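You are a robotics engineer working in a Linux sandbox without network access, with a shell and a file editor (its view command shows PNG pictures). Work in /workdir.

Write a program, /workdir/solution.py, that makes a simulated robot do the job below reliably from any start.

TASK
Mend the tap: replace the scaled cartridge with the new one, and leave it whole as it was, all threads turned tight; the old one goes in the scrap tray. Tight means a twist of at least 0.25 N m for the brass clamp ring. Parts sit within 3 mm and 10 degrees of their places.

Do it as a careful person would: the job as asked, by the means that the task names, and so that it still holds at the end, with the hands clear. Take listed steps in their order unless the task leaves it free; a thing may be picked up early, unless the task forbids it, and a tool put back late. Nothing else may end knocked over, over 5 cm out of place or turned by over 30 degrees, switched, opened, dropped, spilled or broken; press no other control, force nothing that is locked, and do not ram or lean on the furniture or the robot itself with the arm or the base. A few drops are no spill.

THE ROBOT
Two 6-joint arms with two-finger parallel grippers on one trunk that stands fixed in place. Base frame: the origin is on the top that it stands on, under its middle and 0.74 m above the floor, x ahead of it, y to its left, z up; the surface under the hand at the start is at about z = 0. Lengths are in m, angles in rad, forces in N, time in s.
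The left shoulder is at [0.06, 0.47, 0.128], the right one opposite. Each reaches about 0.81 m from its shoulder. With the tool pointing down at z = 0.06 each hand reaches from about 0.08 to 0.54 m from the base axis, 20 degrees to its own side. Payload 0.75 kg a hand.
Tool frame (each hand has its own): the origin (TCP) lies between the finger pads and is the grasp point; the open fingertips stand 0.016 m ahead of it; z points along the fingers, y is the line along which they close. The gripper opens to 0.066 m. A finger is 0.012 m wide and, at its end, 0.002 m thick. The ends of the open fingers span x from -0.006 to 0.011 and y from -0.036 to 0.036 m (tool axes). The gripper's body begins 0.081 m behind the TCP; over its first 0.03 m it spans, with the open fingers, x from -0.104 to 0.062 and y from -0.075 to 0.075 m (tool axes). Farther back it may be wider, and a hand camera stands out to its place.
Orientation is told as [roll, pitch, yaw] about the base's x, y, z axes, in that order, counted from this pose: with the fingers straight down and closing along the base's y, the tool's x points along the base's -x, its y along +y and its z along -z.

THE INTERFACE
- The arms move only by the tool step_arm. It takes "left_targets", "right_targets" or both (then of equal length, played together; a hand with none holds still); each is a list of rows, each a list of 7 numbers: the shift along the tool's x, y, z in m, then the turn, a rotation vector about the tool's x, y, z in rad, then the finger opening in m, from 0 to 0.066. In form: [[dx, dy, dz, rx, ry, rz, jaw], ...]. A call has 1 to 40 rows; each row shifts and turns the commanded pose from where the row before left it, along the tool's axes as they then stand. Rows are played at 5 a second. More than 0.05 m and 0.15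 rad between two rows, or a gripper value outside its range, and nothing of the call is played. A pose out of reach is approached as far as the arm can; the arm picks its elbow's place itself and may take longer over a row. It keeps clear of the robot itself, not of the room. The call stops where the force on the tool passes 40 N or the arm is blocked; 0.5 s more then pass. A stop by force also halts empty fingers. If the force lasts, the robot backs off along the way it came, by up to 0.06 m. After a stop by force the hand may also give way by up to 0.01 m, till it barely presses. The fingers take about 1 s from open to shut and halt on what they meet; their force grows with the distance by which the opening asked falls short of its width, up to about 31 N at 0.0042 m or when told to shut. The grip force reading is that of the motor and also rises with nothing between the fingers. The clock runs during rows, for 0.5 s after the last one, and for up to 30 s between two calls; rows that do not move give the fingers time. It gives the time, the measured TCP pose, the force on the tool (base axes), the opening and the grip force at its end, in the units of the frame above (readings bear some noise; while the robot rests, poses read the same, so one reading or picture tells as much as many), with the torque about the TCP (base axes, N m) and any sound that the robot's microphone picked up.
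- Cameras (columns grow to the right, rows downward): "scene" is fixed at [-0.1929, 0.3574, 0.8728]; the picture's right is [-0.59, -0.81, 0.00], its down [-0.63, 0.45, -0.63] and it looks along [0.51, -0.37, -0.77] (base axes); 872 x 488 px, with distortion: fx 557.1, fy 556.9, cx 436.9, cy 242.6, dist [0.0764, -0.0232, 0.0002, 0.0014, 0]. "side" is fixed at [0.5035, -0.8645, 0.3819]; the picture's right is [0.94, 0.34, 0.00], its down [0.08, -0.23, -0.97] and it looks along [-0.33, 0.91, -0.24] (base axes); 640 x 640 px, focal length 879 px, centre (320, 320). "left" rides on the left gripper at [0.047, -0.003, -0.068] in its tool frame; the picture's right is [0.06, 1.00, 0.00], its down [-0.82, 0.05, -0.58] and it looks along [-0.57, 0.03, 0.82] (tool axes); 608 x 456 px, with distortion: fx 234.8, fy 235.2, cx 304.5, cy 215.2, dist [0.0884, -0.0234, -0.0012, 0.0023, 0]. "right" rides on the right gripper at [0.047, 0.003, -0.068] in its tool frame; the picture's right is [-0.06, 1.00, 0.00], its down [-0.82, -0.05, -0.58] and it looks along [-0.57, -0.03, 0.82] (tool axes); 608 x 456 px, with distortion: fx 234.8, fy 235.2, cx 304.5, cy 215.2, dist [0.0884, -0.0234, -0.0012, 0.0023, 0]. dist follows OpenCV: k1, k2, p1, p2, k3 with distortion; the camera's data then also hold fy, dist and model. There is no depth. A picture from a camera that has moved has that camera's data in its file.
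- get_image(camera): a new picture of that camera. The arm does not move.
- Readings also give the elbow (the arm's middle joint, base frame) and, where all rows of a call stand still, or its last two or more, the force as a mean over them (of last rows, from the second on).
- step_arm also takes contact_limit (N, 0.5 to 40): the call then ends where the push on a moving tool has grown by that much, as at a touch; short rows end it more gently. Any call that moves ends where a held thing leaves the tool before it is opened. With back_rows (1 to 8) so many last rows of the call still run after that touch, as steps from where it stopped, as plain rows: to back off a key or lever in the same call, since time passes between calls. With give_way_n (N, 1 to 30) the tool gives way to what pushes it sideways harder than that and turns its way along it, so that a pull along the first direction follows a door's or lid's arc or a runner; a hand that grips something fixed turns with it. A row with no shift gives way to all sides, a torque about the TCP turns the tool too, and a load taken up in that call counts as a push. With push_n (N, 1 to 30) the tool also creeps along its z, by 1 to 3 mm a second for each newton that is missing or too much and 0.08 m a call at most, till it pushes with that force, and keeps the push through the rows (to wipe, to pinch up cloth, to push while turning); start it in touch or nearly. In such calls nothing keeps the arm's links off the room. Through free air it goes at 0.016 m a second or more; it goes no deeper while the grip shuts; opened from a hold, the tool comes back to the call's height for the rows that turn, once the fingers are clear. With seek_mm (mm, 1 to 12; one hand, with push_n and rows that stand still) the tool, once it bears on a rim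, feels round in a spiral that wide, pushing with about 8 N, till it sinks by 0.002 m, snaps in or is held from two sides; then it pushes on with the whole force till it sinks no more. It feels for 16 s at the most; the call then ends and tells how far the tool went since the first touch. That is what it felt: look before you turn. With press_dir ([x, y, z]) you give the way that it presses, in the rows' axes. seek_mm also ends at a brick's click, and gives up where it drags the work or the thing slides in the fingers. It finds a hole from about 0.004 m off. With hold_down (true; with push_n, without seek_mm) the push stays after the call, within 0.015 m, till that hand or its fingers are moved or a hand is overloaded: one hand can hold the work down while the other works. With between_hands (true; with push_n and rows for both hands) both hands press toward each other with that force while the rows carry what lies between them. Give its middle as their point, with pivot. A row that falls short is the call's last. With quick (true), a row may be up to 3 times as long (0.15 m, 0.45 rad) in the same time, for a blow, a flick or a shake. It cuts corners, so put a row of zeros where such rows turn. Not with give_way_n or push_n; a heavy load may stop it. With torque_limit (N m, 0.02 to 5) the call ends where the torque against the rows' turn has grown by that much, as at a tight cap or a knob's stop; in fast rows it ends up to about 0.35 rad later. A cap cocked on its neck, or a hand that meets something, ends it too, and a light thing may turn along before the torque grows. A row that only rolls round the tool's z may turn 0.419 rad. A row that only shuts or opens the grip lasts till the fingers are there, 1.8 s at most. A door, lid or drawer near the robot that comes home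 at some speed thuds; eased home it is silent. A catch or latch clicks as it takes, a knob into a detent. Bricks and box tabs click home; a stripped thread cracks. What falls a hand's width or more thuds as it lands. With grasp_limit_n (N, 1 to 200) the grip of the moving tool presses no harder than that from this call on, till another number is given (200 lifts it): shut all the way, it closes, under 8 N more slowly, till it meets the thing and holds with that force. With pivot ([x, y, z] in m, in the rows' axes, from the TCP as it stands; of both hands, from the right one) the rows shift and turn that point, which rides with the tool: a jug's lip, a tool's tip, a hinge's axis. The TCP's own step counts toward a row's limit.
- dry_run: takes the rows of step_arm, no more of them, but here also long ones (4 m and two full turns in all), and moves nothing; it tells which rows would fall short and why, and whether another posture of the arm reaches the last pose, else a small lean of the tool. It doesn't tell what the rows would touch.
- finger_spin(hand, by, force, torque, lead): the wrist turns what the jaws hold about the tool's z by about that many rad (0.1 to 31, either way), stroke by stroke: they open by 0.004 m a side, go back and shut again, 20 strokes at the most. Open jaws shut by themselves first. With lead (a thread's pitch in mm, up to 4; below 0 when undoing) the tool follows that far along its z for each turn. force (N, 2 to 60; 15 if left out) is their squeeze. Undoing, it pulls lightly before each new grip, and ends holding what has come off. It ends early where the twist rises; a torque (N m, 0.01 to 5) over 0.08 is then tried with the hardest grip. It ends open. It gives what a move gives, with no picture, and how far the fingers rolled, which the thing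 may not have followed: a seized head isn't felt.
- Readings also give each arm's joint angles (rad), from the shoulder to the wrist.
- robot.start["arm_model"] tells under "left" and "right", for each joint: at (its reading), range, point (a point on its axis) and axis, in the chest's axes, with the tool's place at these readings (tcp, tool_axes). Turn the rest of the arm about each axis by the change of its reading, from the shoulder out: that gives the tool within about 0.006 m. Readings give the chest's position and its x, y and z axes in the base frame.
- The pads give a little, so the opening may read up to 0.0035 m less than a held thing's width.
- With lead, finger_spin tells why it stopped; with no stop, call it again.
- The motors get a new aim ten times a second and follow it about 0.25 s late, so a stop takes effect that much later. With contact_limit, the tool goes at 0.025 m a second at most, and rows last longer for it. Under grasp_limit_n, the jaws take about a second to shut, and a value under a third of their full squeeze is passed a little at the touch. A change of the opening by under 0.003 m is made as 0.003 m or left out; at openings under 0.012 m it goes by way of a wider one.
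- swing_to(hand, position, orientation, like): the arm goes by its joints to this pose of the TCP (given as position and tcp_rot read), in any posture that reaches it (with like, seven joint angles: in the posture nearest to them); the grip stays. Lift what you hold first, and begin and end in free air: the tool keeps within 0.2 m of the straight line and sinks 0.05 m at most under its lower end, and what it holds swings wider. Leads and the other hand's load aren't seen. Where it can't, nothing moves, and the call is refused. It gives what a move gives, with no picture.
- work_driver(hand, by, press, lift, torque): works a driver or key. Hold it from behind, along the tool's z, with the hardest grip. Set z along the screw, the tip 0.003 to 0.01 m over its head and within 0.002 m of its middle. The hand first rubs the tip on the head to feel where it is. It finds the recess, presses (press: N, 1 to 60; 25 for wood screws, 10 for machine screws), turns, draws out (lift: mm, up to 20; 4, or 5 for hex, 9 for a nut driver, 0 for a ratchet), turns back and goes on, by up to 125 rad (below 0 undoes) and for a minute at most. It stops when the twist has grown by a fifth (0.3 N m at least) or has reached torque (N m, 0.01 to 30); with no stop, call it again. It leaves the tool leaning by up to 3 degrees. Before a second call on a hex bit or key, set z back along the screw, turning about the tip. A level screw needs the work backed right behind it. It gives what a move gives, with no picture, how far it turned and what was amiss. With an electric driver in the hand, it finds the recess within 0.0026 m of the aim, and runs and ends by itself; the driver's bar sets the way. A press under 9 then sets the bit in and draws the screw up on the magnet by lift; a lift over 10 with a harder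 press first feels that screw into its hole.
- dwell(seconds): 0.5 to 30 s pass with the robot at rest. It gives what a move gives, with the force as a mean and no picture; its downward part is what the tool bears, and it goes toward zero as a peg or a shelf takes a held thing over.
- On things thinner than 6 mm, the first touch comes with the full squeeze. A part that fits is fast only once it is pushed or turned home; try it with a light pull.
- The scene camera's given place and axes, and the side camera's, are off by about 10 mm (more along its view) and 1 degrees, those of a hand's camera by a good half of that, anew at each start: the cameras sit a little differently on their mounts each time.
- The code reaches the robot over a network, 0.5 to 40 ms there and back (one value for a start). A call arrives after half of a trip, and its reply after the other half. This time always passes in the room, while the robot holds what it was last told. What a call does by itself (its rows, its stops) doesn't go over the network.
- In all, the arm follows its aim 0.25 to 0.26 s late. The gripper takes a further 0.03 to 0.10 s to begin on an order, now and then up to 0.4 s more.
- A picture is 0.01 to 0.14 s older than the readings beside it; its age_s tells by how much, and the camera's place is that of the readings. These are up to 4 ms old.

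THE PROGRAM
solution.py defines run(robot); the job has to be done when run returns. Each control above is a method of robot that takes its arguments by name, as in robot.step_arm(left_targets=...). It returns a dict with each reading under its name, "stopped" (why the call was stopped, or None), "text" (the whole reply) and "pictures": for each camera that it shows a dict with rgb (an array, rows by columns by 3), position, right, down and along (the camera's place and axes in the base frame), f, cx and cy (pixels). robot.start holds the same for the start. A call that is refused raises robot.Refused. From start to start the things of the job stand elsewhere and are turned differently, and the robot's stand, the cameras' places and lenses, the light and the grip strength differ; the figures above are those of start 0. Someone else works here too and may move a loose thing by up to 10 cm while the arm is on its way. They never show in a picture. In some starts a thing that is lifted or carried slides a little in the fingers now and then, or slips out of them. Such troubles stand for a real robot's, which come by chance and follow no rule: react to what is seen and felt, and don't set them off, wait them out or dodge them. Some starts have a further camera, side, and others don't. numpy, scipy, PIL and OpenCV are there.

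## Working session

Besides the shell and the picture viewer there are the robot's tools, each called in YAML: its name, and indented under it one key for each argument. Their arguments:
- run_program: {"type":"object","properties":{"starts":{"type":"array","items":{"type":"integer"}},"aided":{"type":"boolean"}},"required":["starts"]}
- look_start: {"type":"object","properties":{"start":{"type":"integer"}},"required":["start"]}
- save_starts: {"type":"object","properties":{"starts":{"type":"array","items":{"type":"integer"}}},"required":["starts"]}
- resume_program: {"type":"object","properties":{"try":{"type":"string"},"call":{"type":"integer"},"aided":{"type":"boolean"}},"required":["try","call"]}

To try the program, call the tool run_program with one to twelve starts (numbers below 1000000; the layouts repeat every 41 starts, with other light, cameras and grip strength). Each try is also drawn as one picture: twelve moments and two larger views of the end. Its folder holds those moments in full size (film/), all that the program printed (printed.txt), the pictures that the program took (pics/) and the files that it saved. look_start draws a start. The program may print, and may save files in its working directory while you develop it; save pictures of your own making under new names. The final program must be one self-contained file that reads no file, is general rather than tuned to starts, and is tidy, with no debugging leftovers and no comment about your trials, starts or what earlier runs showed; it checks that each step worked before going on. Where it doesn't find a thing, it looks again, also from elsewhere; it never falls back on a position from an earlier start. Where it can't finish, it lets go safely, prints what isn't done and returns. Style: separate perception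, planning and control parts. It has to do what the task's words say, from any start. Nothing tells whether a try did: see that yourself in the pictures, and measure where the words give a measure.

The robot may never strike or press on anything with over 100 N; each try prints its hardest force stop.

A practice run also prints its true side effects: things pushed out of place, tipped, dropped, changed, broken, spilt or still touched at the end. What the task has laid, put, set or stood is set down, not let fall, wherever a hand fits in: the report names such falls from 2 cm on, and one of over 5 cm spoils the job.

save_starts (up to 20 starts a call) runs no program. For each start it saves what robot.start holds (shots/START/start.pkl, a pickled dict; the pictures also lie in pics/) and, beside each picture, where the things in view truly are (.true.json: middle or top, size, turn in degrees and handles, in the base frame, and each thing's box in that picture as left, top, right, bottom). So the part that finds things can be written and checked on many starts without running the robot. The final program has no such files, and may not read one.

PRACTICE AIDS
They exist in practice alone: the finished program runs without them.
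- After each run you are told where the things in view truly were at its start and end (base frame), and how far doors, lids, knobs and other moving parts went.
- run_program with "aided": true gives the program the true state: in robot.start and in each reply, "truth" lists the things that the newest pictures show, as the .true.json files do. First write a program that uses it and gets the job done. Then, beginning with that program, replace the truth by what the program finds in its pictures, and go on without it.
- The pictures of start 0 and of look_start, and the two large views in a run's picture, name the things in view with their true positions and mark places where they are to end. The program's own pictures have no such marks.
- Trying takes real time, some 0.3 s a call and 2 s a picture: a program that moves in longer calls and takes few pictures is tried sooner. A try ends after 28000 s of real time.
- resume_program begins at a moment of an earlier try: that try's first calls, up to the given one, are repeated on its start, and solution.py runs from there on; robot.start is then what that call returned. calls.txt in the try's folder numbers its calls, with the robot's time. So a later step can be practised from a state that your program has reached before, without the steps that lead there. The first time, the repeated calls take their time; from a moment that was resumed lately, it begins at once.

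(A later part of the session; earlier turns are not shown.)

```bash
cd /workdir && cat src/4_*.py
```

```text
# ---------------------------------------------------------------------------------------------
# Planning
# ---------------------------------------------------------------------------------------------

ROW_TIME = 0.2
LEAST_BEND = 0.3                                  # of the elbow
JOINT_MARGIN = 6 * DEG
TRUNK = 0.03                                      # its radius
LOW_TRAVEL = 0.085                                # above any loose thing


def in_reach(kinematics, pose, bend=LEAST_BEND):
    joints = kinematics.inverse(pose)
    low, high = kinematics.limits.T
    return joints[2] > bend and np.all((joints > low + JOINT_MARGIN) & (joints < high - JOINT_MARGIN))


def outward(kinematics, point):
    """The level direction from the shoulder to the point."""
    return unit((point - kinematics.shoulder) * [1, 1, 0])


def hand_pose(kinematics, point, lean=0.0, roll=0.0, sideways=0.0, in_tool=(0, 0, 0)):
    """The tool's pose with a point of its own frame at the given point.

    The fingers point down, leaning away from the shoulder and sideways, and the wrist is rolled
    anticlockwise from its middle.
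    """
    out = outward(kinematics, point)
    axes = (rotation(np.arctan2(out[1], out[0]) * Z) @ rotation(sideways * X) @ rotation(-lean * Y)
            @ rotation(roll * Z) @ HAND_DOWN[:3, :3])
    return frame(point - axes @ in_tool, axes)


def leaned_into_reach(kinematics, pose, point=None, bend=LEAST_BEND):
    """The pose, leaned outward about a point no more than the arm needs to reach it."""
    point = pose[:3, 3] if point is None else point
    axis = np.cross(outward(kinematics, point), Z)
    for lean in np.arange(0, 80, 2) * DEG:
        leaned = turn(axis * lean, point) @ pose
        if kinematics.inverse(leaned)[2] > bend:
            return leaned
    raise Trouble('a place is out of reach')


def path_between(kinematics, start, end, speed):
    """Joint angles, row by row, along a straight line; the wrist rolls within its range."""
    first, last = (kinematics.forward(np.r_[joints[:5], 0]) for joints in (start, end))
    step = twist_of(inverse(first) @ last)
    count = int(max(norm(step[:3]) / (speed * ROW_TIME), (norm(step[3:]) + abs(end[5] - start[5])) / 0.11)) + 1
    even = np.arange(1, count + 1) / count
    shares = (even + even**2 * (3 - 2 * even)) / 2
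    return [np.r_[kinematics.inverse(between(first, last, share))[:5], start[5] + share * (end[5] - start[5])]
            for share in shares]


def rest_pose(kinematics):
    return next(vantage_points(kinematics, 0))


def vantage_points(kinematics, attempt):
    """Poses high over the arm's half of the table; other ones for each attempt."""
    side = np.sign(kinematics.shoulder[1])
    for y, lean, roll in ((0.42, 0, 0), (0.42, 0, 110), (0.42, 0, -110), (0.17, 0, -110), (0.17, 25, 0), (0.17, 0, 110)):
        point = np.array([0.255 - 0.03 * attempt, side * (y + 0.03 * attempt), 0.32])
        yield leaned_into_reach(kinematics, hand_pose(kinematics, point, lean * DEG, side * (roll + 25 * attempt) * DEG))


def views_of_dots(kinematics, dots):
    """Poses from which the camera sees the lever's dots and the plate, with the wrist well varied."""
    for lean, sideways, roll in DEG * np.array([
            (0, 0, -120), (20, 0, -60), (10, 20, -20), (0, 0, 20), (10, -20, 60), (0, 0, 110), (20, 10, 150),
            (15, 15, 80), (25, -10, 0), (10, -15, -40), (10, 15, -90), (15, -10, -150)]):
        pose = hand_pose(kinematics, dots, lean, roll, sideways, in_tool=MM * np.array([20, 0, 75]))
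        yield leaned_into_reach(kinematics, pose, dots, bend=0.45)


def views_of(kinematics, relief, point, distance, twist=0.0):
    """Three poses with the point in clear view beyond the fingertips, from different sides."""
    for roll in np.array([-110, 0, 110]) * DEG + twist:
        for extra in np.arange(0, 0.25, 0.015):
            pose = hand_pose(kinematics, point, roll=roll, in_tool=(0.01, 0, distance + extra))
            pose = leaned_into_reach(kinematics, pose, point)
            if relief.gap(kinematics, pose, hand_skin(OPEN), wide=True) > 0.015:
                yield pose
                break


def backed_off(kinematics, tool, distance=45 * MM):
    return leaned_into_reach(kinematics, tool @ frame(-distance * Z))


def peeking(kinematics, relief, tool, height):
    """The tool raised and set aside, so that the camera sees past its load to the place below."""
    for shift in (45 * MM, 30 * MM, 15 * MM, 0):
        pose = leaned_into_reach(kinematics, frame(height * Z - shift * unit(tool[:3, 0] * [1, 1, 0])) @ tool)
        if relief.gap(kinematics, pose, hand_skin(OPEN), wide=True) > 0.005:
            break
    return pose


class Relief:
    """How high each cell of the table is built up; unknown things are taken to rise steeply."""

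    def __init__(self, bench, leave_out=None):
        heights = np.where(norm(GRID) < TRUNK, 1, np.minimum(1.7 * depth_in(~bench.clear), 0.27))
        for thing in bench.things:
            if thing.pose is not None and thing is not leave_out:
                points = transform(thing.pose, thing.skin)
                np.maximum.at(heights, cells_of(points), points[:, 2])
        self.exact = cv2.morphologyEx(heights, cv2.MORPH_CLOSE, None)
        self.wide = widened(self.exact, 12 * MM)

    def gap(self, kinematics, tool, points, wide=False):
        """How far the forearm and these points of the tool frame stay above everything."""
        joints = kinematics.chain(kinematics.inverse(tool))[1]
        points = np.vstack([transform(tool, points), np.linspace(joints[2], joints[4], 20) - 0.05 * Z])
        return np.min(points[:, 2] - (self.wide if wide else self.exact)[cells_of(points)])


def route(kinematics, relief, start, goal, points):
    """The corners of a way up, across and down that keeps these points of the tool frame clear."""
    def poses_between(first, last):
        joints = path_between(kinematics, kinematics.inverse(first), kinematics.inverse(last), 0.08)
        return [first, *map(kinematics.forward, joints)]

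    def clear(pose):
        return transform(pose, points)[:, 2].min() > LOW_TRAVEL and relief.gap(kinematics, pose, points, wide=True) > 0.012

    for detour, height in product((0, 0.05, 0.1), max(start[2, 3], goal[2, 3]) + np.arange(0, 0.32, 0.01)):
        corners = [leaned_into_reach(kinematics, raised(pose, height - pose[2, 3])) for pose in (start, goal)]
        if detour:
            straight = poses_between(*corners)
            corners.insert(1, leaned_into_reach(kinematics, frame(detour * X) @ straight[len(straight) // 2]))
        if all(clear(pose) for leg in zip(corners, corners[1:]) for pose in poses_between(*leg)):
            return [*corners, goal]
    raise Trouble('there is no clear way')


# A goal is a pose for a part with its cost; a plan adds the grip and all the costs of the way.
Goal = namedtuple('Goal', 'cost pose')
Plan = namedtuple('Plan', 'cost grip pose')


def cheapest(options):
    return min(options, key=lambda option: option.cost, default=Plan(np.inf, None, None))


@cache
def grips(part, hold):
    """The tool's poses in the part's frame that pinch its round body, each with its cost."""
    found = []
    for azimuth, pitch in product(np.arange(0, 360, 15) * DEG, np.arange(-180, 180, 10) * DEG):
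        grip = upright(hold * Z, azimuth) @ turn(pitch * Y) @ HAND_DOWN @ frame(-PINCH)
        x, y, z = transform(inverse(grip), part.skin).T
        bulge = np.abs(y[(np.abs(x - PINCH[0]) < 11 * MM) & (z < 17 * MM)]).max() - part.radius
        if bulge < 4 * MM and z.min() > -55 * MM:
            found.append((1.0 * (bulge > 0.5 * MM) + 8 * max(x.max() - part.radius, 0) + 3 * np.abs(y).max(), grip))
    return found


def slant(tool):
    """The cost of the tool's lean; it counts double where the fingers do not close level."""
    return (lean_of(tool @ HAND_DOWN)**2 + tool[2, 1]**2) / (30 * DEG)**2


def strain(kinematics, relief, tool, points):
    """The cost of holding the tool there; it is infinite out of reach or too close to something."""
    if not (in_reach(kinematics, tool) and in_reach(kinematics, raised(tool, 35 * MM))
            and relief.gap(kinematics, tool, points) > 1.5 * MM):
        return np.inf
    return slant(tool) + 0.06 * kinematics.inverse(tool)[5]**2 + 0.5 * (relief.gap(kinematics, tool, points, wide=True) < 0)


def plan_delivery(kinematics, relief, part, grip, goals, bound=np.inf):
    """The cheapest goal for a part in this grip, if any costs less than the bound."""
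    best = Plan(bound, None, None)
    for cost, pose in goals:
        if cost + slant(pose @ grip) < min(best.cost, 20):
            best = cheapest([best, Plan(cost + strain(kinematics, relief, pose @ grip, hand_skin(part.opening)), grip, pose)])
    return best


def plan_transfer(kinematics, relief, part, hold, goals, most_lean=60 * DEG):
    """The cheapest grip that takes the part from where it is to one of the goals."""
    best = cheapest([])
    for cost, grip in sorted(grips(part, hold), key=lambda entry: entry[0] + slant(part.pose @ entry[1])):
        if cost + slant(part.pose @ grip) >= min(best.cost, 7):
            break
        ends = [goal for goal in goals if lean_of(goal.pose @ grip @ HAND_DOWN) <= most_lean]
        cost += strain(kinematics, relief, part.pose @ grip, hand_skin(part.opening)) if ends else np.inf
        if cost < best.cost:
            plan = plan_delivery(kinematics, relief, part, grip, ends, best.cost - cost)
            best = best if plan.grip is None else plan._replace(cost=cost + plan.cost)
    return best


def spun_round(point, pose):
    return [upright(point, yaw) @ pose for yaw in np.arange(0, 360, 30) * DEG]


def parking_goals(kinematics, relief, part, wish):
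    """Ways to lay the part on the table with room all round it, close to a wished place."""
    room, span = depth_in(relief.exact < 2 * MM), norm((GRID - kinematics.shoulder)[..., :2])
    handy = (span > 0.22) & (span < 0.52) & (GRID[..., 0] > 0.08) & (norm(GRID) > 0.18)
    costs = np.where(handy, 40 * np.maximum(0.085 - room, 0) + 4 * norm(GRID - wish), np.inf)
    goals = []
    for _ in range(4):
        cell = np.unravel_index(np.argmin(costs), costs.shape)
        goals += [Goal(costs[cell] + 6 * (rank > 0), pose)
                  for rank, rest in enumerate(part.rests) for pose in spun_round(GRID[cell], rest)
                  if room[cells_of(transform(pose, part.skin))].min() > 0.02]
        costs[norm(GRID - GRID[cell]) < 0.05] = np.inf
    return goals


def hops():
    """Level offsets at which to try a fit, the nearest first."""
    yield np.zeros(3)
    for radius, count in ((1.4 * MM, 6), (2.8 * MM, 10)):
        for angle in np.arange(count) * 2 * np.pi / count:
            yield radius * rotation(angle * Z) @ X
```

```bash
cd /workdir && sed -n 1,290p src/5_*.py
```

```text
# ---------------------------------------------------------------------------------------------
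# Control
# ---------------------------------------------------------------------------------------------

Shot = namedtuple('Shot', 'data reading opening')


class Arm:
    """One arm with its gripper and camera, steered by its true joint angles.

    A joint's true angle is its reading plus an offset. The command has to lead the reading by a
    bias, which bears the weight, and by a trail in the way the joint moves, which overcomes its
    friction. Both are learnt on the go.
    """
    STIFFNESS = np.array([43, 265, 227, 10, 37, 10.4])          # N m per rad
    TRAILS = DEG * np.array([0.13, 1.0, 0.45, 0.12, 0.3, 0.3])

    def __init__(self, robot, side):
        start = robot.start
        self.robot, self.side = robot, side
        self.kinematics = Kinematics(start['arm_model'][side], frame_of_axes(start['chest position'], start['chest axes']))
        self.offsets, self.biases, self.trails = np.zeros(6), np.zeros(6), self.TRAILS
        self.jaw, self.table_colour, self.heard = OPEN, None, ''
        self.load, self.grasp = None, None        # the part in the fingers and its pose in the tool frame
        self._read(start)
        camera = start['pictures'][side]
        self.mount = inverse(self.read_pose) @ frame_of_axes(
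            camera['position'], [camera[key] for key in ('right', 'down', 'along')])
        self._command_anew()

    @property
    def joints(self):
        return self.reading + self.offsets

    @property
    def pose(self):
        return self.kinematics.forward(self.joints)

    @property
    def points(self):
        """Points all over the hand and its load, in the tool frame."""
        return np.vstack([hand_skin(OPEN), *([transform(self.grasp, self.load.skin)] if self.load else [])])

    def tool_for(self, pose):
        """The tool's pose that brings its load to this pose."""
        return pose @ inverse(self.grasp)

    def shoot(self):
        return Shot(self.robot.get_image(camera=self.side)['pictures'][self.side], self.reading, self.opening)

    def picture(self, shot):
        tool = self.kinematics.forward(shot.reading + self.offsets)
        picture = Picture(shot.data, tool @ self.mount, self.table_colour)
        picture.blank_fingers(tool, shot.opening)
        return picture

    def look(self):
        return self.picture(self.shoot())

    def _read(self, reply):
        axes = Rotation.from_euler('xyz', reply[self.side + '_tcp_rot']).as_matrix()
        self.read_pose = frame(reply[self.side + '_position'], axes @ HAND_DOWN[:3, :3])
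        self.reading = self.kinematics.inverse(self.read_pose)
        self.opening, self.twist = reply[self.side + '_width'], reply[self.side + '_moment'][2]
        self.heard += reply.get('heard') or ''
        if self.load:
            self.load.pose = self.pose @ self.grasp
        return reply

    def _command_anew(self):
        """Makes the commanded pose known again; rows only tell how it changes."""
        self.command = self.read_pose
        angles = Rotation.from_matrix((self.command @ HAND_DOWN)[:3, :3]).as_euler('xyz')
        with suppress(self.robot.Refused):
            self._read(self.robot.swing_to(hand=self.side, position=self.command[:3, 3].tolist(),
                                           orientation=angles.tolist()))

    def _rows(self, start, poses):
        rows = []
        for pose in poses:
            step = twist_of(inverse(start) @ pose)
            only_rolls = norm(step[[0, 1, 3, 4]]) < 1e-9
            count = int(max(norm(step[:3]) / 0.049, norm(step[3:]) / (0.41 if only_rolls else 0.149))) + 1
            stages = [between(start, pose, k / count) for k in range(count + 1)]
            rows += [[*twist_of(inverse(a) @ b).round(9).tolist(), float(self.jaw)] for a, b in zip(stages, stages[1:])]
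            start = pose
        return rows

    def _play(self, poses, **options):
        """Commands these poses, a row each, and tells whether all were played."""
        rows, self.command = self._rows(self.command, poses), poses[-1]
        for first in range(0, len(rows), 40):
            reply = self._read(self.robot.step_arm(**{self.side + '_targets': rows[first:first + 40]}, **options))
            if reply['stopped'] or 'out of reach' in reply['text'] or self._lost_load():
                self._command_anew()
                if self._lost_load() or self.load and 'left the tool' in (reply['stopped'] or ''):
                    part, self.load = self.load, None
                    part.doubt = NEARBY
                    raise Trouble(f'the {part.name} slipped out of the fingers')
                return False
        return True

    def _lost_load(self):
        return self.load and not self._spans(self.load)

    def _spans(self, part):
        return -5 * MM < self.opening - 2 * part.radius < 6 * MM

    def _follow(self, path, force=np.zeros(3), slack=0.25 * MM):
        """Follows a path of true joint angles, pressing with a force on what it meets.

        A joint with no more to do than the slack is left to its friction. Gives the way each
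        joint was last driven, or None if the arm was stopped.
        """
        least = slack / np.maximum(norm(self.kinematics.levers(path[-1])), 0.08)
        idle = np.all(np.abs(np.array(path) - self.joints) < least, axis=0)
        here, senses, commands = self.joints, np.zeros(6), []
        for joints in path:
            joints = np.where(idle, self.joints, joints)
            moves = np.abs(joints - here) > 0.2 * least
            senses, here = np.where(moves, np.sign(joints - here), senses), np.where(moves, joints, here)
            load = self.kinematics.levers(joints) @ force / self.STIFFNESS
            commands.append(self.kinematics.forward(joints - self.offsets + self.biases + senses * self.trails + load))
        return senses if self._play(commands + commands[-1:]) else None

    def move(self, pose, speed=0.15, **options):
        """Goes straight to the pose through free air."""
        senses = self._follow(path_between(self.kinematics, self.joints, self.kinematics.inverse(pose), speed), **options)
        if senses is None:
            raise Trouble(f'the {self.side} arm was stopped on its way')
        surprise = self.kinematics.inverse(self.command) - self.reading - self.biases - senses * self.trails
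        surprise = np.clip(surprise * np.abs(senses), -DEG, DEG)
        self.biases = self.biases + 0.5 * surprise
        self.trails = np.clip(self.trails + 0.15 * senses * surprise, 0.3 * self.TRAILS, 2 * self.TRAILS)

    def settle(self, pose, speed=0.1, within=0.6 * MM, tries=6):
        """Goes to the pose through free air and corrects till it is there."""
        for _ in range(tries):
            self.move(pose, speed, slack=0.7 * within)
            miss = twist_of(inverse(pose) @ self.pose) * [1, 1, 0.5, 0.08, 0.08, 0.04]
            if norm(miss[:3]) < within and norm(miss[3:]) < within:
                return

    def press(self, pose, force=np.zeros(3), speed=0.03):
        """Goes toward the pose and ends up pressing with the force, if something is in the way."""
        self._follow(path_between(self.kinematics, self.joints, self.kinematics.inverse(pose), speed), force)

    def relax(self):
        """Stops pressing and leaves all joints to their friction."""
        self._follow([self.joints])

    def drive(self, goal, most):
        """Goes straight up or down to the goal, pressing ever harder where it sticks, up to a force.

        It ends at a snap. Tells whether it got there.
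        """
        sense, force, self.heard = np.sign((goal - self.pose)[2, 3]), 0, ''
        left = abs((goal - self.pose)[2, 3])
        while left > 0.7 * MM and force <= most and 'snap' not in self.heard:
            self.press(raised(goal, -sense * max(left - 4 * MM, -MM)), sense * force * Z)
            before, left = left, sense * (goal - self.pose)[2, 3]
            force += 4 * (before - left < MM)
        return left <= 0.7 * MM or 'snap' in self.heard

    def pinch(self, part):
        """Shuts the fingers on the part."""
        self.relax()
        self._grip(0)
        if not self._spans(part):
            part.doubt = CLOSE
            raise Trouble(f'the fingers missed the {part.name}')

    def hold(self, part):
        """Takes the part up as the load; the fingers bring it to their middle."""
        self.pinch(part)
        grasp = inverse(self.pose) @ part.pose
        self.load, self.grasp = part, frame(-transform(grasp, part.middle)[1] * Y) @ grasp

    def let_go(self, opening):
        self.load = None
        self.relax()
        self._grip(opening)

    def _grip(self, opening):
        self.jaw = opening
        self._play([self.command] * 2)

    def roll(self, angle, rise=0.0, step=0.4, **options):
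        """Rolls the wrist alone, anticlockwise as seen from behind, while it draws back by the rise."""
        count = int(abs(angle) / step) + 1
        return self._play([self.command @ upright(-rise * share * Z, -angle * share)
                           for share in np.arange(1, count + 1) / count], **options)


class Team:
    """The two arms. One keeps out of the way while the other works."""

    def __init__(self, robot, bench):
        self.bench, self.arms = bench, [Arm(robot, 'left'), Arm(robot, 'right')]

    def nearest(self, point):
        return min(self.arms, key=lambda arm: norm(point - arm.kinematics.shoulder))

    def go(self, arm, pose):
        """Takes the arm to the pose, over whatever is in the way."""
        for other in self.arms:
            if other is not arm:
                self.rest(other)
        self._travel(arm, pose)

    def rest(self, arm):
        pose = rest_pose(arm.kinematics)
        if norm((pose - arm.pose)[:3, 3]) > 0.04:
            self._travel(arm, pose)

    def _travel(self, arm, pose):
        for corner in route(arm.kinematics, Relief(self.bench, arm.load), arm.pose, pose, arm.points):
            step = twist_of(inverse(arm.pose) @ corner)
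            if norm(step[:3]) + 0.1 * norm(step[3:]) > 3 * MM:
                arm.move(corner, 0.15 if norm(step[:3]) > 0.1 else 0.08)


class Scout:
    """Takes the cameras round and keeps the beliefs about the bench up to date."""
    WORK_AREA = (GRID[..., 0] > 0.03) & (GRID[..., 0] < 0.52) & (np.abs(GRID[..., 1]) < 0.58)
    FOUND = 0.25                                  # the least score of a true fit

    def __init__(self, team):
        self.team, self.bench, self.surveys, self.searches = team, team.bench, 0, 0

    def survey(self):
        """Looks over the table, calibrates the arms on the tap and finds the other things."""
        bench, arms = self.bench, self.team.arms
        shots = self._look_over_table()
        for arm in arms:
            arm.table_colour = find_table_colour([shot.data for shot in shots[arm]])
            mount, score = find_mount([shot.data for shot in shots[arm]], arm.mount, arm.table_colour)
            if score < 0.6:
                raise Trouble(f'the {arm.side} camera does not make out its fingers')
            arm.mount = mount
        fit = best_of(sight_tap(arm.picture(shot)) for arm in arms for shot in shots[arm])
        if fit.score < 0.45:
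            raise Trouble('the tap is not to be seen')
        taps = [self._calibrate(arm, levelled(fit.pose, DOTS_ON_TAP), shots[arm]) for arm in arms]
        angles, taps, miss = align([arm.kinematics for arm in arms], taps)
        if miss > 8:
            raise Trouble('the arms see the tap in different places')
        for arm, angle in zip(arms, angles):
            arm.offsets[0] += angle
        bench.put_whole_tap(between(*taps, 0.5))
        pictures = [arm.picture(shot).without(WHOLE_TAP[1:], bench.tap.pose) for arm in arms for shot in shots[arm]]
        for thing in (bench.tray, bench.board, bench.new):
            fit = rummage(pictures, thing, self.WORK_AREA)
            if fit.score > self.FOUND:
                thing.pose, thing.doubt = fit.pose, CLOSE
        bench.clear = clear_table(pictures, [thing for thing in bench.things if thing.pose is not None])

    def _look_over_table(self):
        shots = {arm: [] for arm in self.team.arms}
        for arm in self.team.arms:
            for pose in vantage_points(arm.kinematics, self.surveys % 3):
                self.team.go(arm, pose)
                shots[arm].append(arm.shoot())
        self.surveys += 1
        return shots

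    def _calibrate(self, arm, tap, shots):
        """Sets the arm's offsets and gives the tap's pose as it sees it. Adds its shots to the others."""
        sightings = []
        for index, pose in enumerate(views_of_dots(arm.kinematics, transform(tap, DOTS_ON_TAP))):
            if index == 0:
                self.team.go(arm, pose)
            elif index < 7 or len(sightings) < 6:
                arm.move(pose)
            else:
                break
            shots.append(arm.shoot())
            picture = arm.picture(shots[-1])
            fit = sight_tap(picture)
            if fit.score > 0.5:
                sightings.append(sighting(arm.reading, picture, fit))
        if len(sightings) >= 5:
            offsets, mount, tap, agreeing = calibrate(arm.kinematics, arm.mount, sightings, tap)
            if agreeing >= 5:
                arm.offsets, arm.mount = offsets, mount
                return tap
        raise Trouble(f'the {arm.side} arm could not be calibrated')
```

```bash
cd /workdir && sed -n 291,600p src/5_*.py; cat src/6_*.py; cat dev/trace.py dev/dbg.py dev/b.sh dev/mk.py dev/calls.py
```

```text
    def check(self, arm, thing):
        """Looks whether a thing is where it is believed to be, and corrects the belief."""
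        bench, picture = self.bench, self.look_past_load(arm)
        thing = bench.tap if thing in bench.riders else thing
        fit = refit_tap([picture], bench) if thing is bench.tap else refit_thing([picture], thing)
        if fit.score < self.FOUND:
            thing.doubt = max(thing.doubt, CLOSE)
            raise Trouble(f'the {thing.name} is not where it was')
        bench.move(thing, fit.pose)

    def look_past_load(self, arm):
        """A picture without the load, whose place in the fingers is checked on the way."""
        picture, part = arm.look(), arm.load
        if not part:
            return picture
        part.pose = refit_held(picture, part, arm.pose).pose
        arm.grasp = inverse(arm.pose) @ part.pose
        return picture.without(part.shape, part.pose)

    def find(self, thing):
        """Makes sure of a thing's pose, searching ever wider for it."""
        for doubt in (CLOSE, NEARBY, NEARBY, FAR, ANYWHERE):
            if 0 < thing.doubt <= doubt and (doubt == CLOSE or self._search(thing, doubt)):
                self._study(thing)
        if thing.doubt:
            raise Trouble(f'the {thing.name} is not to be found')

    def _look_round(self, point, distance):
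        arm, pictures = self.team.nearest(point), []
        self.searches += 1
        for pose in views_of(arm.kinematics, Relief(self.bench), point, distance, (0, 0.7, -0.7)[self.searches % 3]):
            arm.jaw = OPEN
            self.team.go(arm, pose)
            pictures.append(arm.look())
        return pictures

    def _search(self, thing, doubt):
        if doubt == ANYWHERE:
            pictures = [arm.picture(shot) for arm, shots in self._look_over_table().items() for shot in shots]
            region = self.WORK_AREA
        else:
            place = thing.centre * [1, 1, 0]
            pictures, region = self._look_round(place, 0.2 + 0.4 * doubt), norm(GRID - place) < doubt
        fit = rummage(pictures, thing, region)
        if fit.score > self.FOUND:
            self.bench.move(thing, fit.pose)
        return fit.score > self.FOUND

    def _study(self, thing):
        bench = self.bench
        if thing in bench.parts:
            fit = study(self._look_round(thing.centre, 0.075), thing)
        else:
            pictures = self._look_round(thing.centre, 0.14)
            fit = refit_tap(pictures, bench) if thing is bench.tap else refit_thing(pictures, thing)
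        if fit.score > self.FOUND:
            bench.move(thing, fit.pose)
            thing.doubt = 0


class Fitter:
    """The handiwork. Each public method can be begun again after trouble."""
    HARDEST = 20                                  # N, for pulling and pushing
    SWEEP = 162 * DEG                             # the wrist's roll to either side in a stroke
    RISE = 1.5 * MM * SWEEP / np.pi               # of the clamp ring in a stroke

    def __init__(self, scout):
        self.scout, self.team, self.bench = scout, scout.team, scout.bench

    def park(self, part):
        """Takes the part and lays it on the table, standing if it can."""
        self.scout.find(part)
        relief = Relief(self.bench, part)
        hold = part.tap_hold if part in self.bench.riders else part.table_hold
        arm = self._take(part, {arm: plan_transfer(arm.kinematics, relief, part, hold, self._parking(arm, relief, part))
                                for arm in self.team.arms})
        if not arm:
            part.doubt = CLOSE
            raise Trouble(f'the {part.name} cannot be gripped where it is')
        self._put_aside(arm)

    def take_ring_off(self):
        self.scout.find(self.bench.ring)
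        if self.bench.ring in self.bench.riders:
            self._unscrew()
        self.park(self.bench.ring)

    def scrap(self, part):
        """Stands the part in the tray."""
        tray = self.bench.tray

        def goals():
            return [Goal(0, pose) for pose in spun_round(tray.pose[:3, 3] + TRAY_FLOOR * Z, part.rests[0])]

        if tray.doubt > CLOSE:
            self.scout.find(tray)
        arm = self._fetch(part, goals, 60 * DEG)
        goal = self._deliver(arm, goals())
        self.scout.check(arm, tray)
        self._set_down(arm, upright(tray.pose[:3, 3] * [1, 1, 0] + TRAY_FLOOR * Z, yaw_of(goal)))

    def fit(self, part):
        """Slides the part onto the tap and presses it home."""
        arm, aim = self._slide_on(part)
        for twist in np.array([0, 4, -4, 8, -8, 12, -12]) * DEG:
            arm.drive(raised(turn(twist * Z, part.centre) @ aim, -2 * MM), self.HARDEST)
            if 'snap' in arm.heard or (arm.pose - aim)[2, 3] < 1.5 * MM:
                break
        self._leave_on_tap(arm)

    def fit_ring(self):
        ring = self.bench.ring
        if ring not in self.bench.riders:
            arm, aim = self._slide_on(ring)
            arm.drive(aim, 0)
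            self._leave_on_tap(arm)
        self._screw_down()

    def recover(self):
        """Leaves the hands empty, without letting anything fall if that can be helped."""
        for arm in self.team.arms:
            part = arm.load
            if part and self._engaged(part):
                self._leave_on_tap(arm)
            elif part:
                self._put_aside(arm)
            elif arm.jaw == 0:
                arm.let_go(OPEN)

    def _engaged(self, part):
        offset = (inverse(self.bench.seat(part)) @ part.pose)[:3, 3]
        return norm(offset[:2]) < 6 * MM and offset[2] < part.entry - 2 * MM

    def _parking(self, arm, relief, part):
        tap = self.bench.tap.pose[:3, 3]
        user = self.team.arms[1] if part is self.bench.old else self.team.nearest(tap)
        return parking_goals(arm.kinematics, relief, part, tap - 0.18 * outward(user.kinematics, tap))

    def _fetch(self, part, goals, most_lean):
        """Takes the part in a grip that suits a goal, standing it up first if need be. Gives the arm."""
        for _ in range(4):
            self.scout.find(self.bench.tap)
            self.scout.find(part)
            relief = Relief(self.bench, part)
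            arm = self._take(part, {arm: plan_transfer(arm.kinematics, relief, part, part.tap_hold, goals(), most_lean)
                                    for arm in self.team.arms})
            if arm:
                return arm
            self.park(part)
        raise Trouble(f'no grip on the {part.name} suits its goal')

    def _take(self, part, plans):
        """Grips the part by the cheapest of the arms' plans and pulls it off the tap. Gives the arm."""
        arm = min(plans, key=lambda arm: plans[arm].cost)
        grip = plans[arm].grip
        if grip is None:
            return None
        arm.jaw = part.opening
        self.team.go(arm, backed_off(arm.kinematics, part.pose @ grip))
        for _ in range(2):
            self.scout.check(arm, part)
            arm.settle(part.pose @ grip)
        arm.hold(part)
        if part in self.bench.riders:
            self.bench.riders.remove(part)
            height = (part.pose - self.bench.seat(part))[2, 3]
            if not arm.drive(raised(arm.pose, max(part.entry - height, 0) + 5 * MM), self.HARDEST + 4):
                raise Trouble(f'the {part.name} does not come off')
        return arm

    def _deliver(self, arm, goals):
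        """Carries the load to where the camera sees the cheapest goal, and gives that goal's pose."""
        part, relief = arm.load, Relief(self.bench, arm.load)
        goal = plan_delivery(arm.kinematics, relief, part, inverse(arm.grasp), goals).pose
        if goal is None:
            raise Trouble(f'there is no place to put the {part.name}')
        self.team.go(arm, peeking(arm.kinematics, relief, arm.tool_for(goal), LOW_TRAVEL + 5 * MM))
        return goal

    def _put_aside(self, arm):
        part = arm.load
        goal = self._deliver(arm, self._parking(arm, Relief(self.bench, part), part))
        self.scout.look_past_load(arm)
        self._set_down(arm, goal)

    def _set_down(self, arm, goal):
        part, tool = arm.load, arm.tool_for(goal)
        arm.move(leaned_into_reach(arm.kinematics, raised(tool, LOW_TRAVEL)))
        arm.settle(raised(tool, 8 * MM), within=1.5 * MM)
        arm.press(raised(tool, -2 * MM))
        arm.let_go(part.opening)
        part.pose = frame((part.pose - goal)[:3, 3] * [1, 1, 0]) @ goal
        arm.move(backed_off(arm.kinematics, arm.pose), 0.08)
        self.scout.check(arm, part)

    def _slide_on(self, part):
        """Brings the part well onto the tap. Gives the arm and the tool's pose with the part home."""
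        bench = self.bench
        arm = self._fetch(part, lambda: [Goal(0, bench.seat(part))], 22 * DEG)
        clear = max(solid.vertices[:, 2].max() for solid in bench.tap_shape()) - part.seat[2, 3] + 15 * MM
        self.team.go(arm, peeking(arm.kinematics, Relief(bench, part), arm.tool_for(bench.seat(part)), clear))
        self.scout.check(arm, bench.tap)
        home = arm.tool_for(bench.seat(part))
        arm.move(leaned_into_reach(arm.kinematics, raised(home, clear)), 0.08)
        for hop in hops():
            aim = frame(hop) @ home
            arm.settle(raised(aim, part.entry + 4 * MM), 0.05)
            if arm.drive(raised(aim, part.well_on), part.drag):
                return arm, aim
        arm.move(raised(home, part.entry + 4 * MM), 0.05)
        raise Trouble(f'the {part.name} does not go on')

    def _leave_on_tap(self, arm):
        part = arm.load
        arm.relax()
        arm.let_go(part.opening)
        part.pose = raised(self.bench.seat(part), max((part.pose - self.bench.seat(part))[2, 3], 0))
        self.bench.riders.append(part)
        arm.move(backed_off(arm.kinematics, arm.pose), 0.08)
        self.scout.check(arm, part)

    def _ring_pose(self, arm, roll):
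        ring = self.bench.ring
        return hand_pose(arm.kinematics, transform(ring.pose, ring.tap_hold * Z), roll=roll, in_tool=PINCH[2] * Z)

    def _reach_ring(self, roll):
        self.scout.find(self.bench.tap)
        arm = self.team.nearest(self.bench.tap.centre)
        arm.jaw = OPEN
        self.team.go(arm, backed_off(arm.kinematics, self._ring_pose(arm, roll)))
        for _ in range(2):
            self.scout.check(arm, self.bench.tap)
            arm.settle(self._ring_pose(arm, roll))
        return arm

    def _regrip_ring(self, arm, roll):
        """Opens the fingers, rolls the wrist back and pinches the ring again."""
        if arm.jaw == 0:
            arm.let_go(OPEN)
            arm.roll(roll - arm.reading[5])
            arm.settle(self._ring_pose(arm, roll))
        arm.pinch(self.bench.ring)

    def _unscrew(self):
        ring, arm = self.bench.ring, self._reach_ring(-self.SWEEP)
        for _ in range(8):
            self._regrip_ring(arm, -self.SWEEP)
            arm.roll(2 * self.SWEEP, self.RISE)
            ring.pose = raised(ring.pose, min(self.RISE, 4.5 * MM - (ring.pose - self.bench.seat(ring))[2, 3]))
            grip = arm.pose
            arm.press(raised(grip, 4 * MM), 2 * Z)
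            free = (arm.pose - grip)[2, 3] > 2.5 * MM
            arm.press(grip)
            if free:
                arm.let_go(OPEN)
                return
        raise Trouble('the clamp ring does not come loose')

    def _screw_down(self):
        ring, arm = self.bench.ring, self._reach_ring(self.SWEEP)
        for _ in range(8):
            self._regrip_ring(arm, self.SWEEP)
            arm.press(raised(arm.pose, -MM), -3 * Z)
            snug = not arm.roll(-2 * self.SWEEP, -self.RISE, step=0.1, torque_limit=0.25)
            ring.pose = raised(ring.pose, -min(self.RISE, (ring.pose - self.bench.seat(ring))[2, 3]))
            if snug:
                break
        else:
            raise Trouble('the clamp ring does not take the thread')
        ring.pose = self.bench.seat(ring)
        self._tighten(arm)

    def _tighten(self, arm):
        self._regrip_ring(arm, 0)
        for _ in range(10):
            arm.roll(-1.5 * DEG)
            if arm.twist > 0.6:
                arm.let_go(OPEN)
                return
        raise Trouble('the clamp ring does not get tight')


# ---------------------------------------------------------------------------------------------
# The job
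# ---------------------------------------------------------------------------------------------

ATTEMPTS = 5


def persist(step, fitter, refusal):
    """Carries out a step, beginning it again after trouble. Tells whether it came off."""
    for _ in range(ATTEMPTS):
        try:
            fitter.recover()
            step()
            return True
        except (Trouble, refusal) as trouble:
            print(f'Trouble: {trouble}.')
    return False


def run(robot):
    bench = Bench()
    team = Team(robot, bench)
    scout = Scout(team)
    fitter = Fitter(scout)
    steps = [('survey the table', scout.survey),
             ('take off the lever', lambda: fitter.park(bench.lever)),
             ('take off the dome', lambda: fitter.park(bench.dome)),
             ('take off the clamp ring', fitter.take_ring_off),
             ('put the scaled cartridge in the scrap tray', lambda: fitter.scrap(bench.old)),
             ('fit the new cartridge', lambda: fitter.fit(bench.new)),
             ('screw the clamp ring tight', fitter.fit_ring),
             ('fit the dome', lambda: fitter.fit(bench.dome)),
             ('fit the lever', lambda: fitter.fit(bench.lever))]
    while steps and persist(steps[0][1], fitter, robot.Refused):
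        del steps[0]
    persist(lambda: [team.rest(arm) for arm in team.arms], fitter, robot.Refused)
    print('Not done: ' + '; '.join(name for name, _ in steps) + '.' if steps else 'The tap is mended.')


# ---- development tracing ----
import pickle, time, os, builtins
class Spy:
    def __init__(s, robot, replay=None, n=0):
        s.robot = robot; s.Refused = robot.Refused; s.log = []; s.truth = {}; s.replay = []; s.start = robot.start
        if replay:
            old = pickle.load(open(replay + '/log.pkl', 'rb')); s.start = old[0][2]; s.replay = old[1:n + 1]
        s.last = {}; s.keep('start', {}, s.start)
    def keep(s, name, args, r):
        if isinstance(r, dict):
            if name == 'step_arm' or name == 'swing_to': r = {k: v for k, v in r.items() if k != 'pictures'}
            s.last.update(r)
            for t in r.get('truth') or []: s.truth[t['name']] = dict(t, at=len(s.log))
        s.log.append((name, args, r))
    def __getattr__(s, name):
        def call(**args):
            if s.replay:
                n, a, r = s.replay.pop(0); assert n == name, (n, name, len(s.log))
            else:
                try: r = getattr(s.robot, name)(**args)
                except s.Refused as e: r = str(e)
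            s.keep(name, args, r)
            if isinstance(r, str): say('REFUSED', name, r); raise s.Refused(r)
            if r.get('stopped') or 'out of reach' in r.get('text', ''): say('STOP', name, (r.get('stopped') or '')[:90], [l[:150] for l in r['text'].split('\n') if 'reach' in l])
            if r.get('heard'): say('HEARD', r['heard'])
            return r
        return call
    def save(s): pickle.dump(s.log, open('log.pkl', 'wb'))
SPY = [None]; DEPTH = [0]; G = {}; RESUME = ()
def say(*a):
    with open('dev.txt', 'a') as f: builtins.print('#%d' % (len(SPY[0].log) - 1), ' ' * DEPTH[0], *a, file=f)
def print(*a): builtins.print('#%d' % (len(SPY[0].log) - 1), *a); say('PRINT', *a)
NAMES = {'tap': 'spare basin tap', 'scrap tray': 'scrap tray', 'board': 'cartridge board', 'lever': 'chrome lever', 'dome': 'chrome dome', 'clamp ring': 'brass clamp ring', 'scaled cartridge': 'scaled cartridge', 'new cartridge': 'new cartridge'}
def tr(thing, pose=None):
    t = SPY[0].truth.get(NAMES[thing.name]); pose = thing.pose if pose is None else pose
    if not t or pose is None: return ''
    c = transform(pose, (thing.skin.min(0) + thing.skin.max(0)) / 2) if thing.name != 'tap' else transform(pose, np.array([0, -0.02, 0.055]))
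    return '| true@%d %s d=%s yaw %s tilt %s' % (t['at'], t['centre'], ((c - t['centre']) * 1000).round().astype(int), t.get('yaw'), t.get('tilt'))
def show(a):
    return a.name if isinstance(a, Thing) else a.side if isinstance(a, Arm) else '%.4g' % a if isinstance(a, (int, float)) else '.'
def wrap(cls, name, after=None, enter=True):
    f = getattr(cls, name)
    def g(s, *a, **k):
        if enter: say(name, *map(show, a), 't=%d' % SPY[0].last['time'])
        DEPTH[0] += 1
        try: r = f(s, *a, **k)
        finally: DEPTH[0] -= 1
        if after: after(s, r, *a, **k)
        return r
    setattr(cls, name, g)
for n in 'park take_ring_off scrap fit fit_ring _put_aside _set_down _slide_on _leave_on_tap _unscrew _screw_down _tighten'.split(): wrap(Fitter, n)
for n in '_search _study'.split(): wrap(Scout, n)
_take = Fitter._take
def take(s, part, plans):
    say('take', part.name, *['%s %.2f lean %d roll %d' % (a.side, p.cost, np.degrees(lean_of(part.pose @ p.grip @ HAND_DOWN)), np.degrees(a.kinematics.inverse(part.pose @ p.grip)[5])) for a, p in plans.items() if p.grip is not None])
    return _take(s, part, plans)
Fitter._take = take
def rel(a):
    b = G['bench']; return 'in tap ' + fmt(inverse(b.seat(a.load)) @ a.load.pose) if a.load else 'z %.1f' % (a.pose[2, 3] * 1000)
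wrap(Arm, 'press', lambda a, r, pose, force=np.zeros(3), **k: say(' press F=%g' % force[2], rel(a), 'w', a.opening, 'Fz', SPY[0].last[a.side + '_ft_force'][2]), False)
wrap(Arm, 'roll', lambda a, r, angle, *x, **k: say(' roll %.1f' % np.degrees(angle), 'at %.1f' % np.degrees(a.reading[5]), 'M', a.twist, rel(a), 'w', a.opening), False)
wrap(Arm, 'pinch', lambda a, r, part: say(' pinch', part.name, a.opening, 'force', SPY[0].last[a.side + '_finger_force']), False)
wrap(Scout, '_calibrate', lambda s, r, arm, *a: say('calibrated', arm.side, np.degrees(arm.offsets).round(1), len(a[1]) - 6, 'views', tr(s.bench.tap, r)), False)
def snap(name, pictures, shape, pose):
    if SPY[0].replay: return
    ims = [overlay(p, [(shape, pose, (0, 0, 255))], True, 360) for p in pictures[:4]]
    if ims: cv2.imwrite('%03d_%s.jpg' % (len(SPY[0].log) - 1, name.replace(' ', '_')), np.hstack(ims))
def wrapf(name, thing_of):
    f = globals()[name]
    def g(pictures, *a, **k):
        thing = thing_of(*a); t0 = time.process_time(); fit = f(pictures, *a, **k)
        d = '' if thing.pose is None else 'moved %s yaw %.1f tilt %.1f' % (((transform(fit.pose, thing.middle) - thing.centre) * 1000).round(1), np.degrees(yaw_of(inverse(thing.pose) @ fit.pose)), np.degrees(lean_of(inverse(thing.pose) @ fit.pose)))
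        say(' ' + name, thing.name, '%.2f' % fit.score, d, 'lean %.1f yaw %.1f' % (np.degrees(lean_of(fit.pose)), np.degrees(yaw_of(fit.pose))), tr(thing, fit.pose), '%.1fs' % (time.process_time() - t0))
        P = [pictures] if isinstance(pictures, Picture) else pictures
        snap(name + '_' + thing.name, nearest_showing(P, transform(fit.pose, thing.middle)) if len(P) > 3 else P, G['bench'].tap_shape() if name == 'refit_tap' else thing.shape, fit.pose)
        return fit
    globals()[name] = g
wrapf('refit_tap', lambda b: b.tap)
for n in 'refit_thing refit_held study rummage'.split(): wrapf(n, lambda thing, *a: thing)
wrap(Bench, '__init__', lambda b, r: G.update(bench=b), False)
wrap(Team, '__init__', lambda b, r, *a: G.update(team=b), False)
_run = run
def run(robot):
    spy = SPY[0] = Spy(robot, *RESUME)
    try: _run(spy)
    except Exception:
        import traceback; say(traceback.format_exc()); builtins.print(traceback.format_exc()[-600:])
    finally: spy.save()
np.set_printoptions(precision=4, suppress=True, linewidth=200)
def overlay(picture, items, zoom=None, size=480, tracer=None):
    """items: (shape, pose, colour); returns BGR image"""
    im = np.clip(picture.colours * 190, 0, 255).astype(np.uint8)[..., ::-1].copy()
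    im[picture.free == 0] = im[picture.free == 0] * 0.8 + np.array([25, 0, 0])
    allp = []
    for shape, pose, col in items:
        tr = finger_outline if isinstance(shape, float) else outline_of
        o = tr(shape, transform(inverse(pose), picture.eye)); allp.append((picture.project(transform(pose, o.points)), col))
    x0 = y0 = 0; k = 1
    if zoom:
        P = allp[-1][0]; P = P[(P[:, 0] > 0) & (P[:, 0] < 608) & (P[:, 1] > 0) & (P[:, 1] < 456)] if zoom is True else np.array(zoom)
        if len(P) == 0: P = np.array([[0, 0], [607, 455]])
        c = (P.min(0) + P.max(0)) / 2; r = max(np.ptp(P, axis=0).max() / 2 + 14, 30); k = size / (2 * r); x0, y0 = c - r
        im = cv2.warpAffine(im, np.array([[k, 0, -k * x0], [0, k, -k * y0]]), (size, size), flags=cv2.INTER_CUBIC)
    for P, col in allp:
        for u in (P - [x0, y0]) * k:
            if np.abs(u).max() < 5000: cv2.circle(im, tuple(np.int32(np.round(u * 8))), 9, col, -1, cv2.LINE_AA, 3)
    return im
def fmt(T):
    return '[%s mm, lean %s, yaw %.1f]' % ((T[:3, 3] * 1000).round(1), np.degrees(np.arcsin(T[:2, 2])).round(1), np.degrees(yaw_of(T)))
def tws(T):
    v = twist_of(T); return '%s mm %s deg' % ((v[:3] * 1000).round(1), np.degrees(v[3:]).round(2))
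def locate(pictures, shape, guess, belief, widest=6 * MM, keep=4): return Matcher(pictures, shape, guess, belief).fit(widest, keep)
#!/bin/bash
# build the traced program; extra files are appended
cd /workdir && python dev/mk.py src/6_task.py dev/dbg.py dev/trace.py "$@"
#!/usr/bin/env python
"""mk.py [extra files]: solution.py = src/1..5 + given files (default src/6_task.py)"""
import sys,glob
extra=sys.argv[1:] or ['/workdir/src/6_task.py']
s=''.join(open(f).read() for f in sorted(glob.glob('/workdir/src/[1-5]_*.py'))+extra)
compile(s,'solution.py','exec'); open('/workdir/solution.py','w').write(s); print(len(s.split('\n')),'lines')
import pickle,sys
d,side=sys.argv[1],sys.argv[2]
L=pickle.load(open(f'/workdir/runs/{d}/log.pkl','rb'))
for rg in sys.argv[3:]:
  a0,b0=map(int,rg.split('-'))
  for i in range(a0,min(b0+1,len(L))):
    n,a,r=L[i]
    if isinstance(r,str): print(i,n,r[:100]); continue
    if n in('get_image','dry_run'):
        print(i,n,[(t['name'][:12],t.get('centre'),t.get('tilt'),t.get('yaw')) for t in r.get('truth',[]) if t['name'].split()[-1] in ('ring','lever','dome','cartridge')][:int(__import__('os').environ.get('NT',4))]); continue
    print(i,n[:4],len(a.get(side+'_targets',[])),'t',r['time'],r[side+'_position'],'w',r[side+'_width'],'g',r[side+'_finger_force'],'F',r[side+'_ft_force'],'Mz',r[side+'_moment'][2],r.get('heard',''),(r.get('stopped') or '')[:70])
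```

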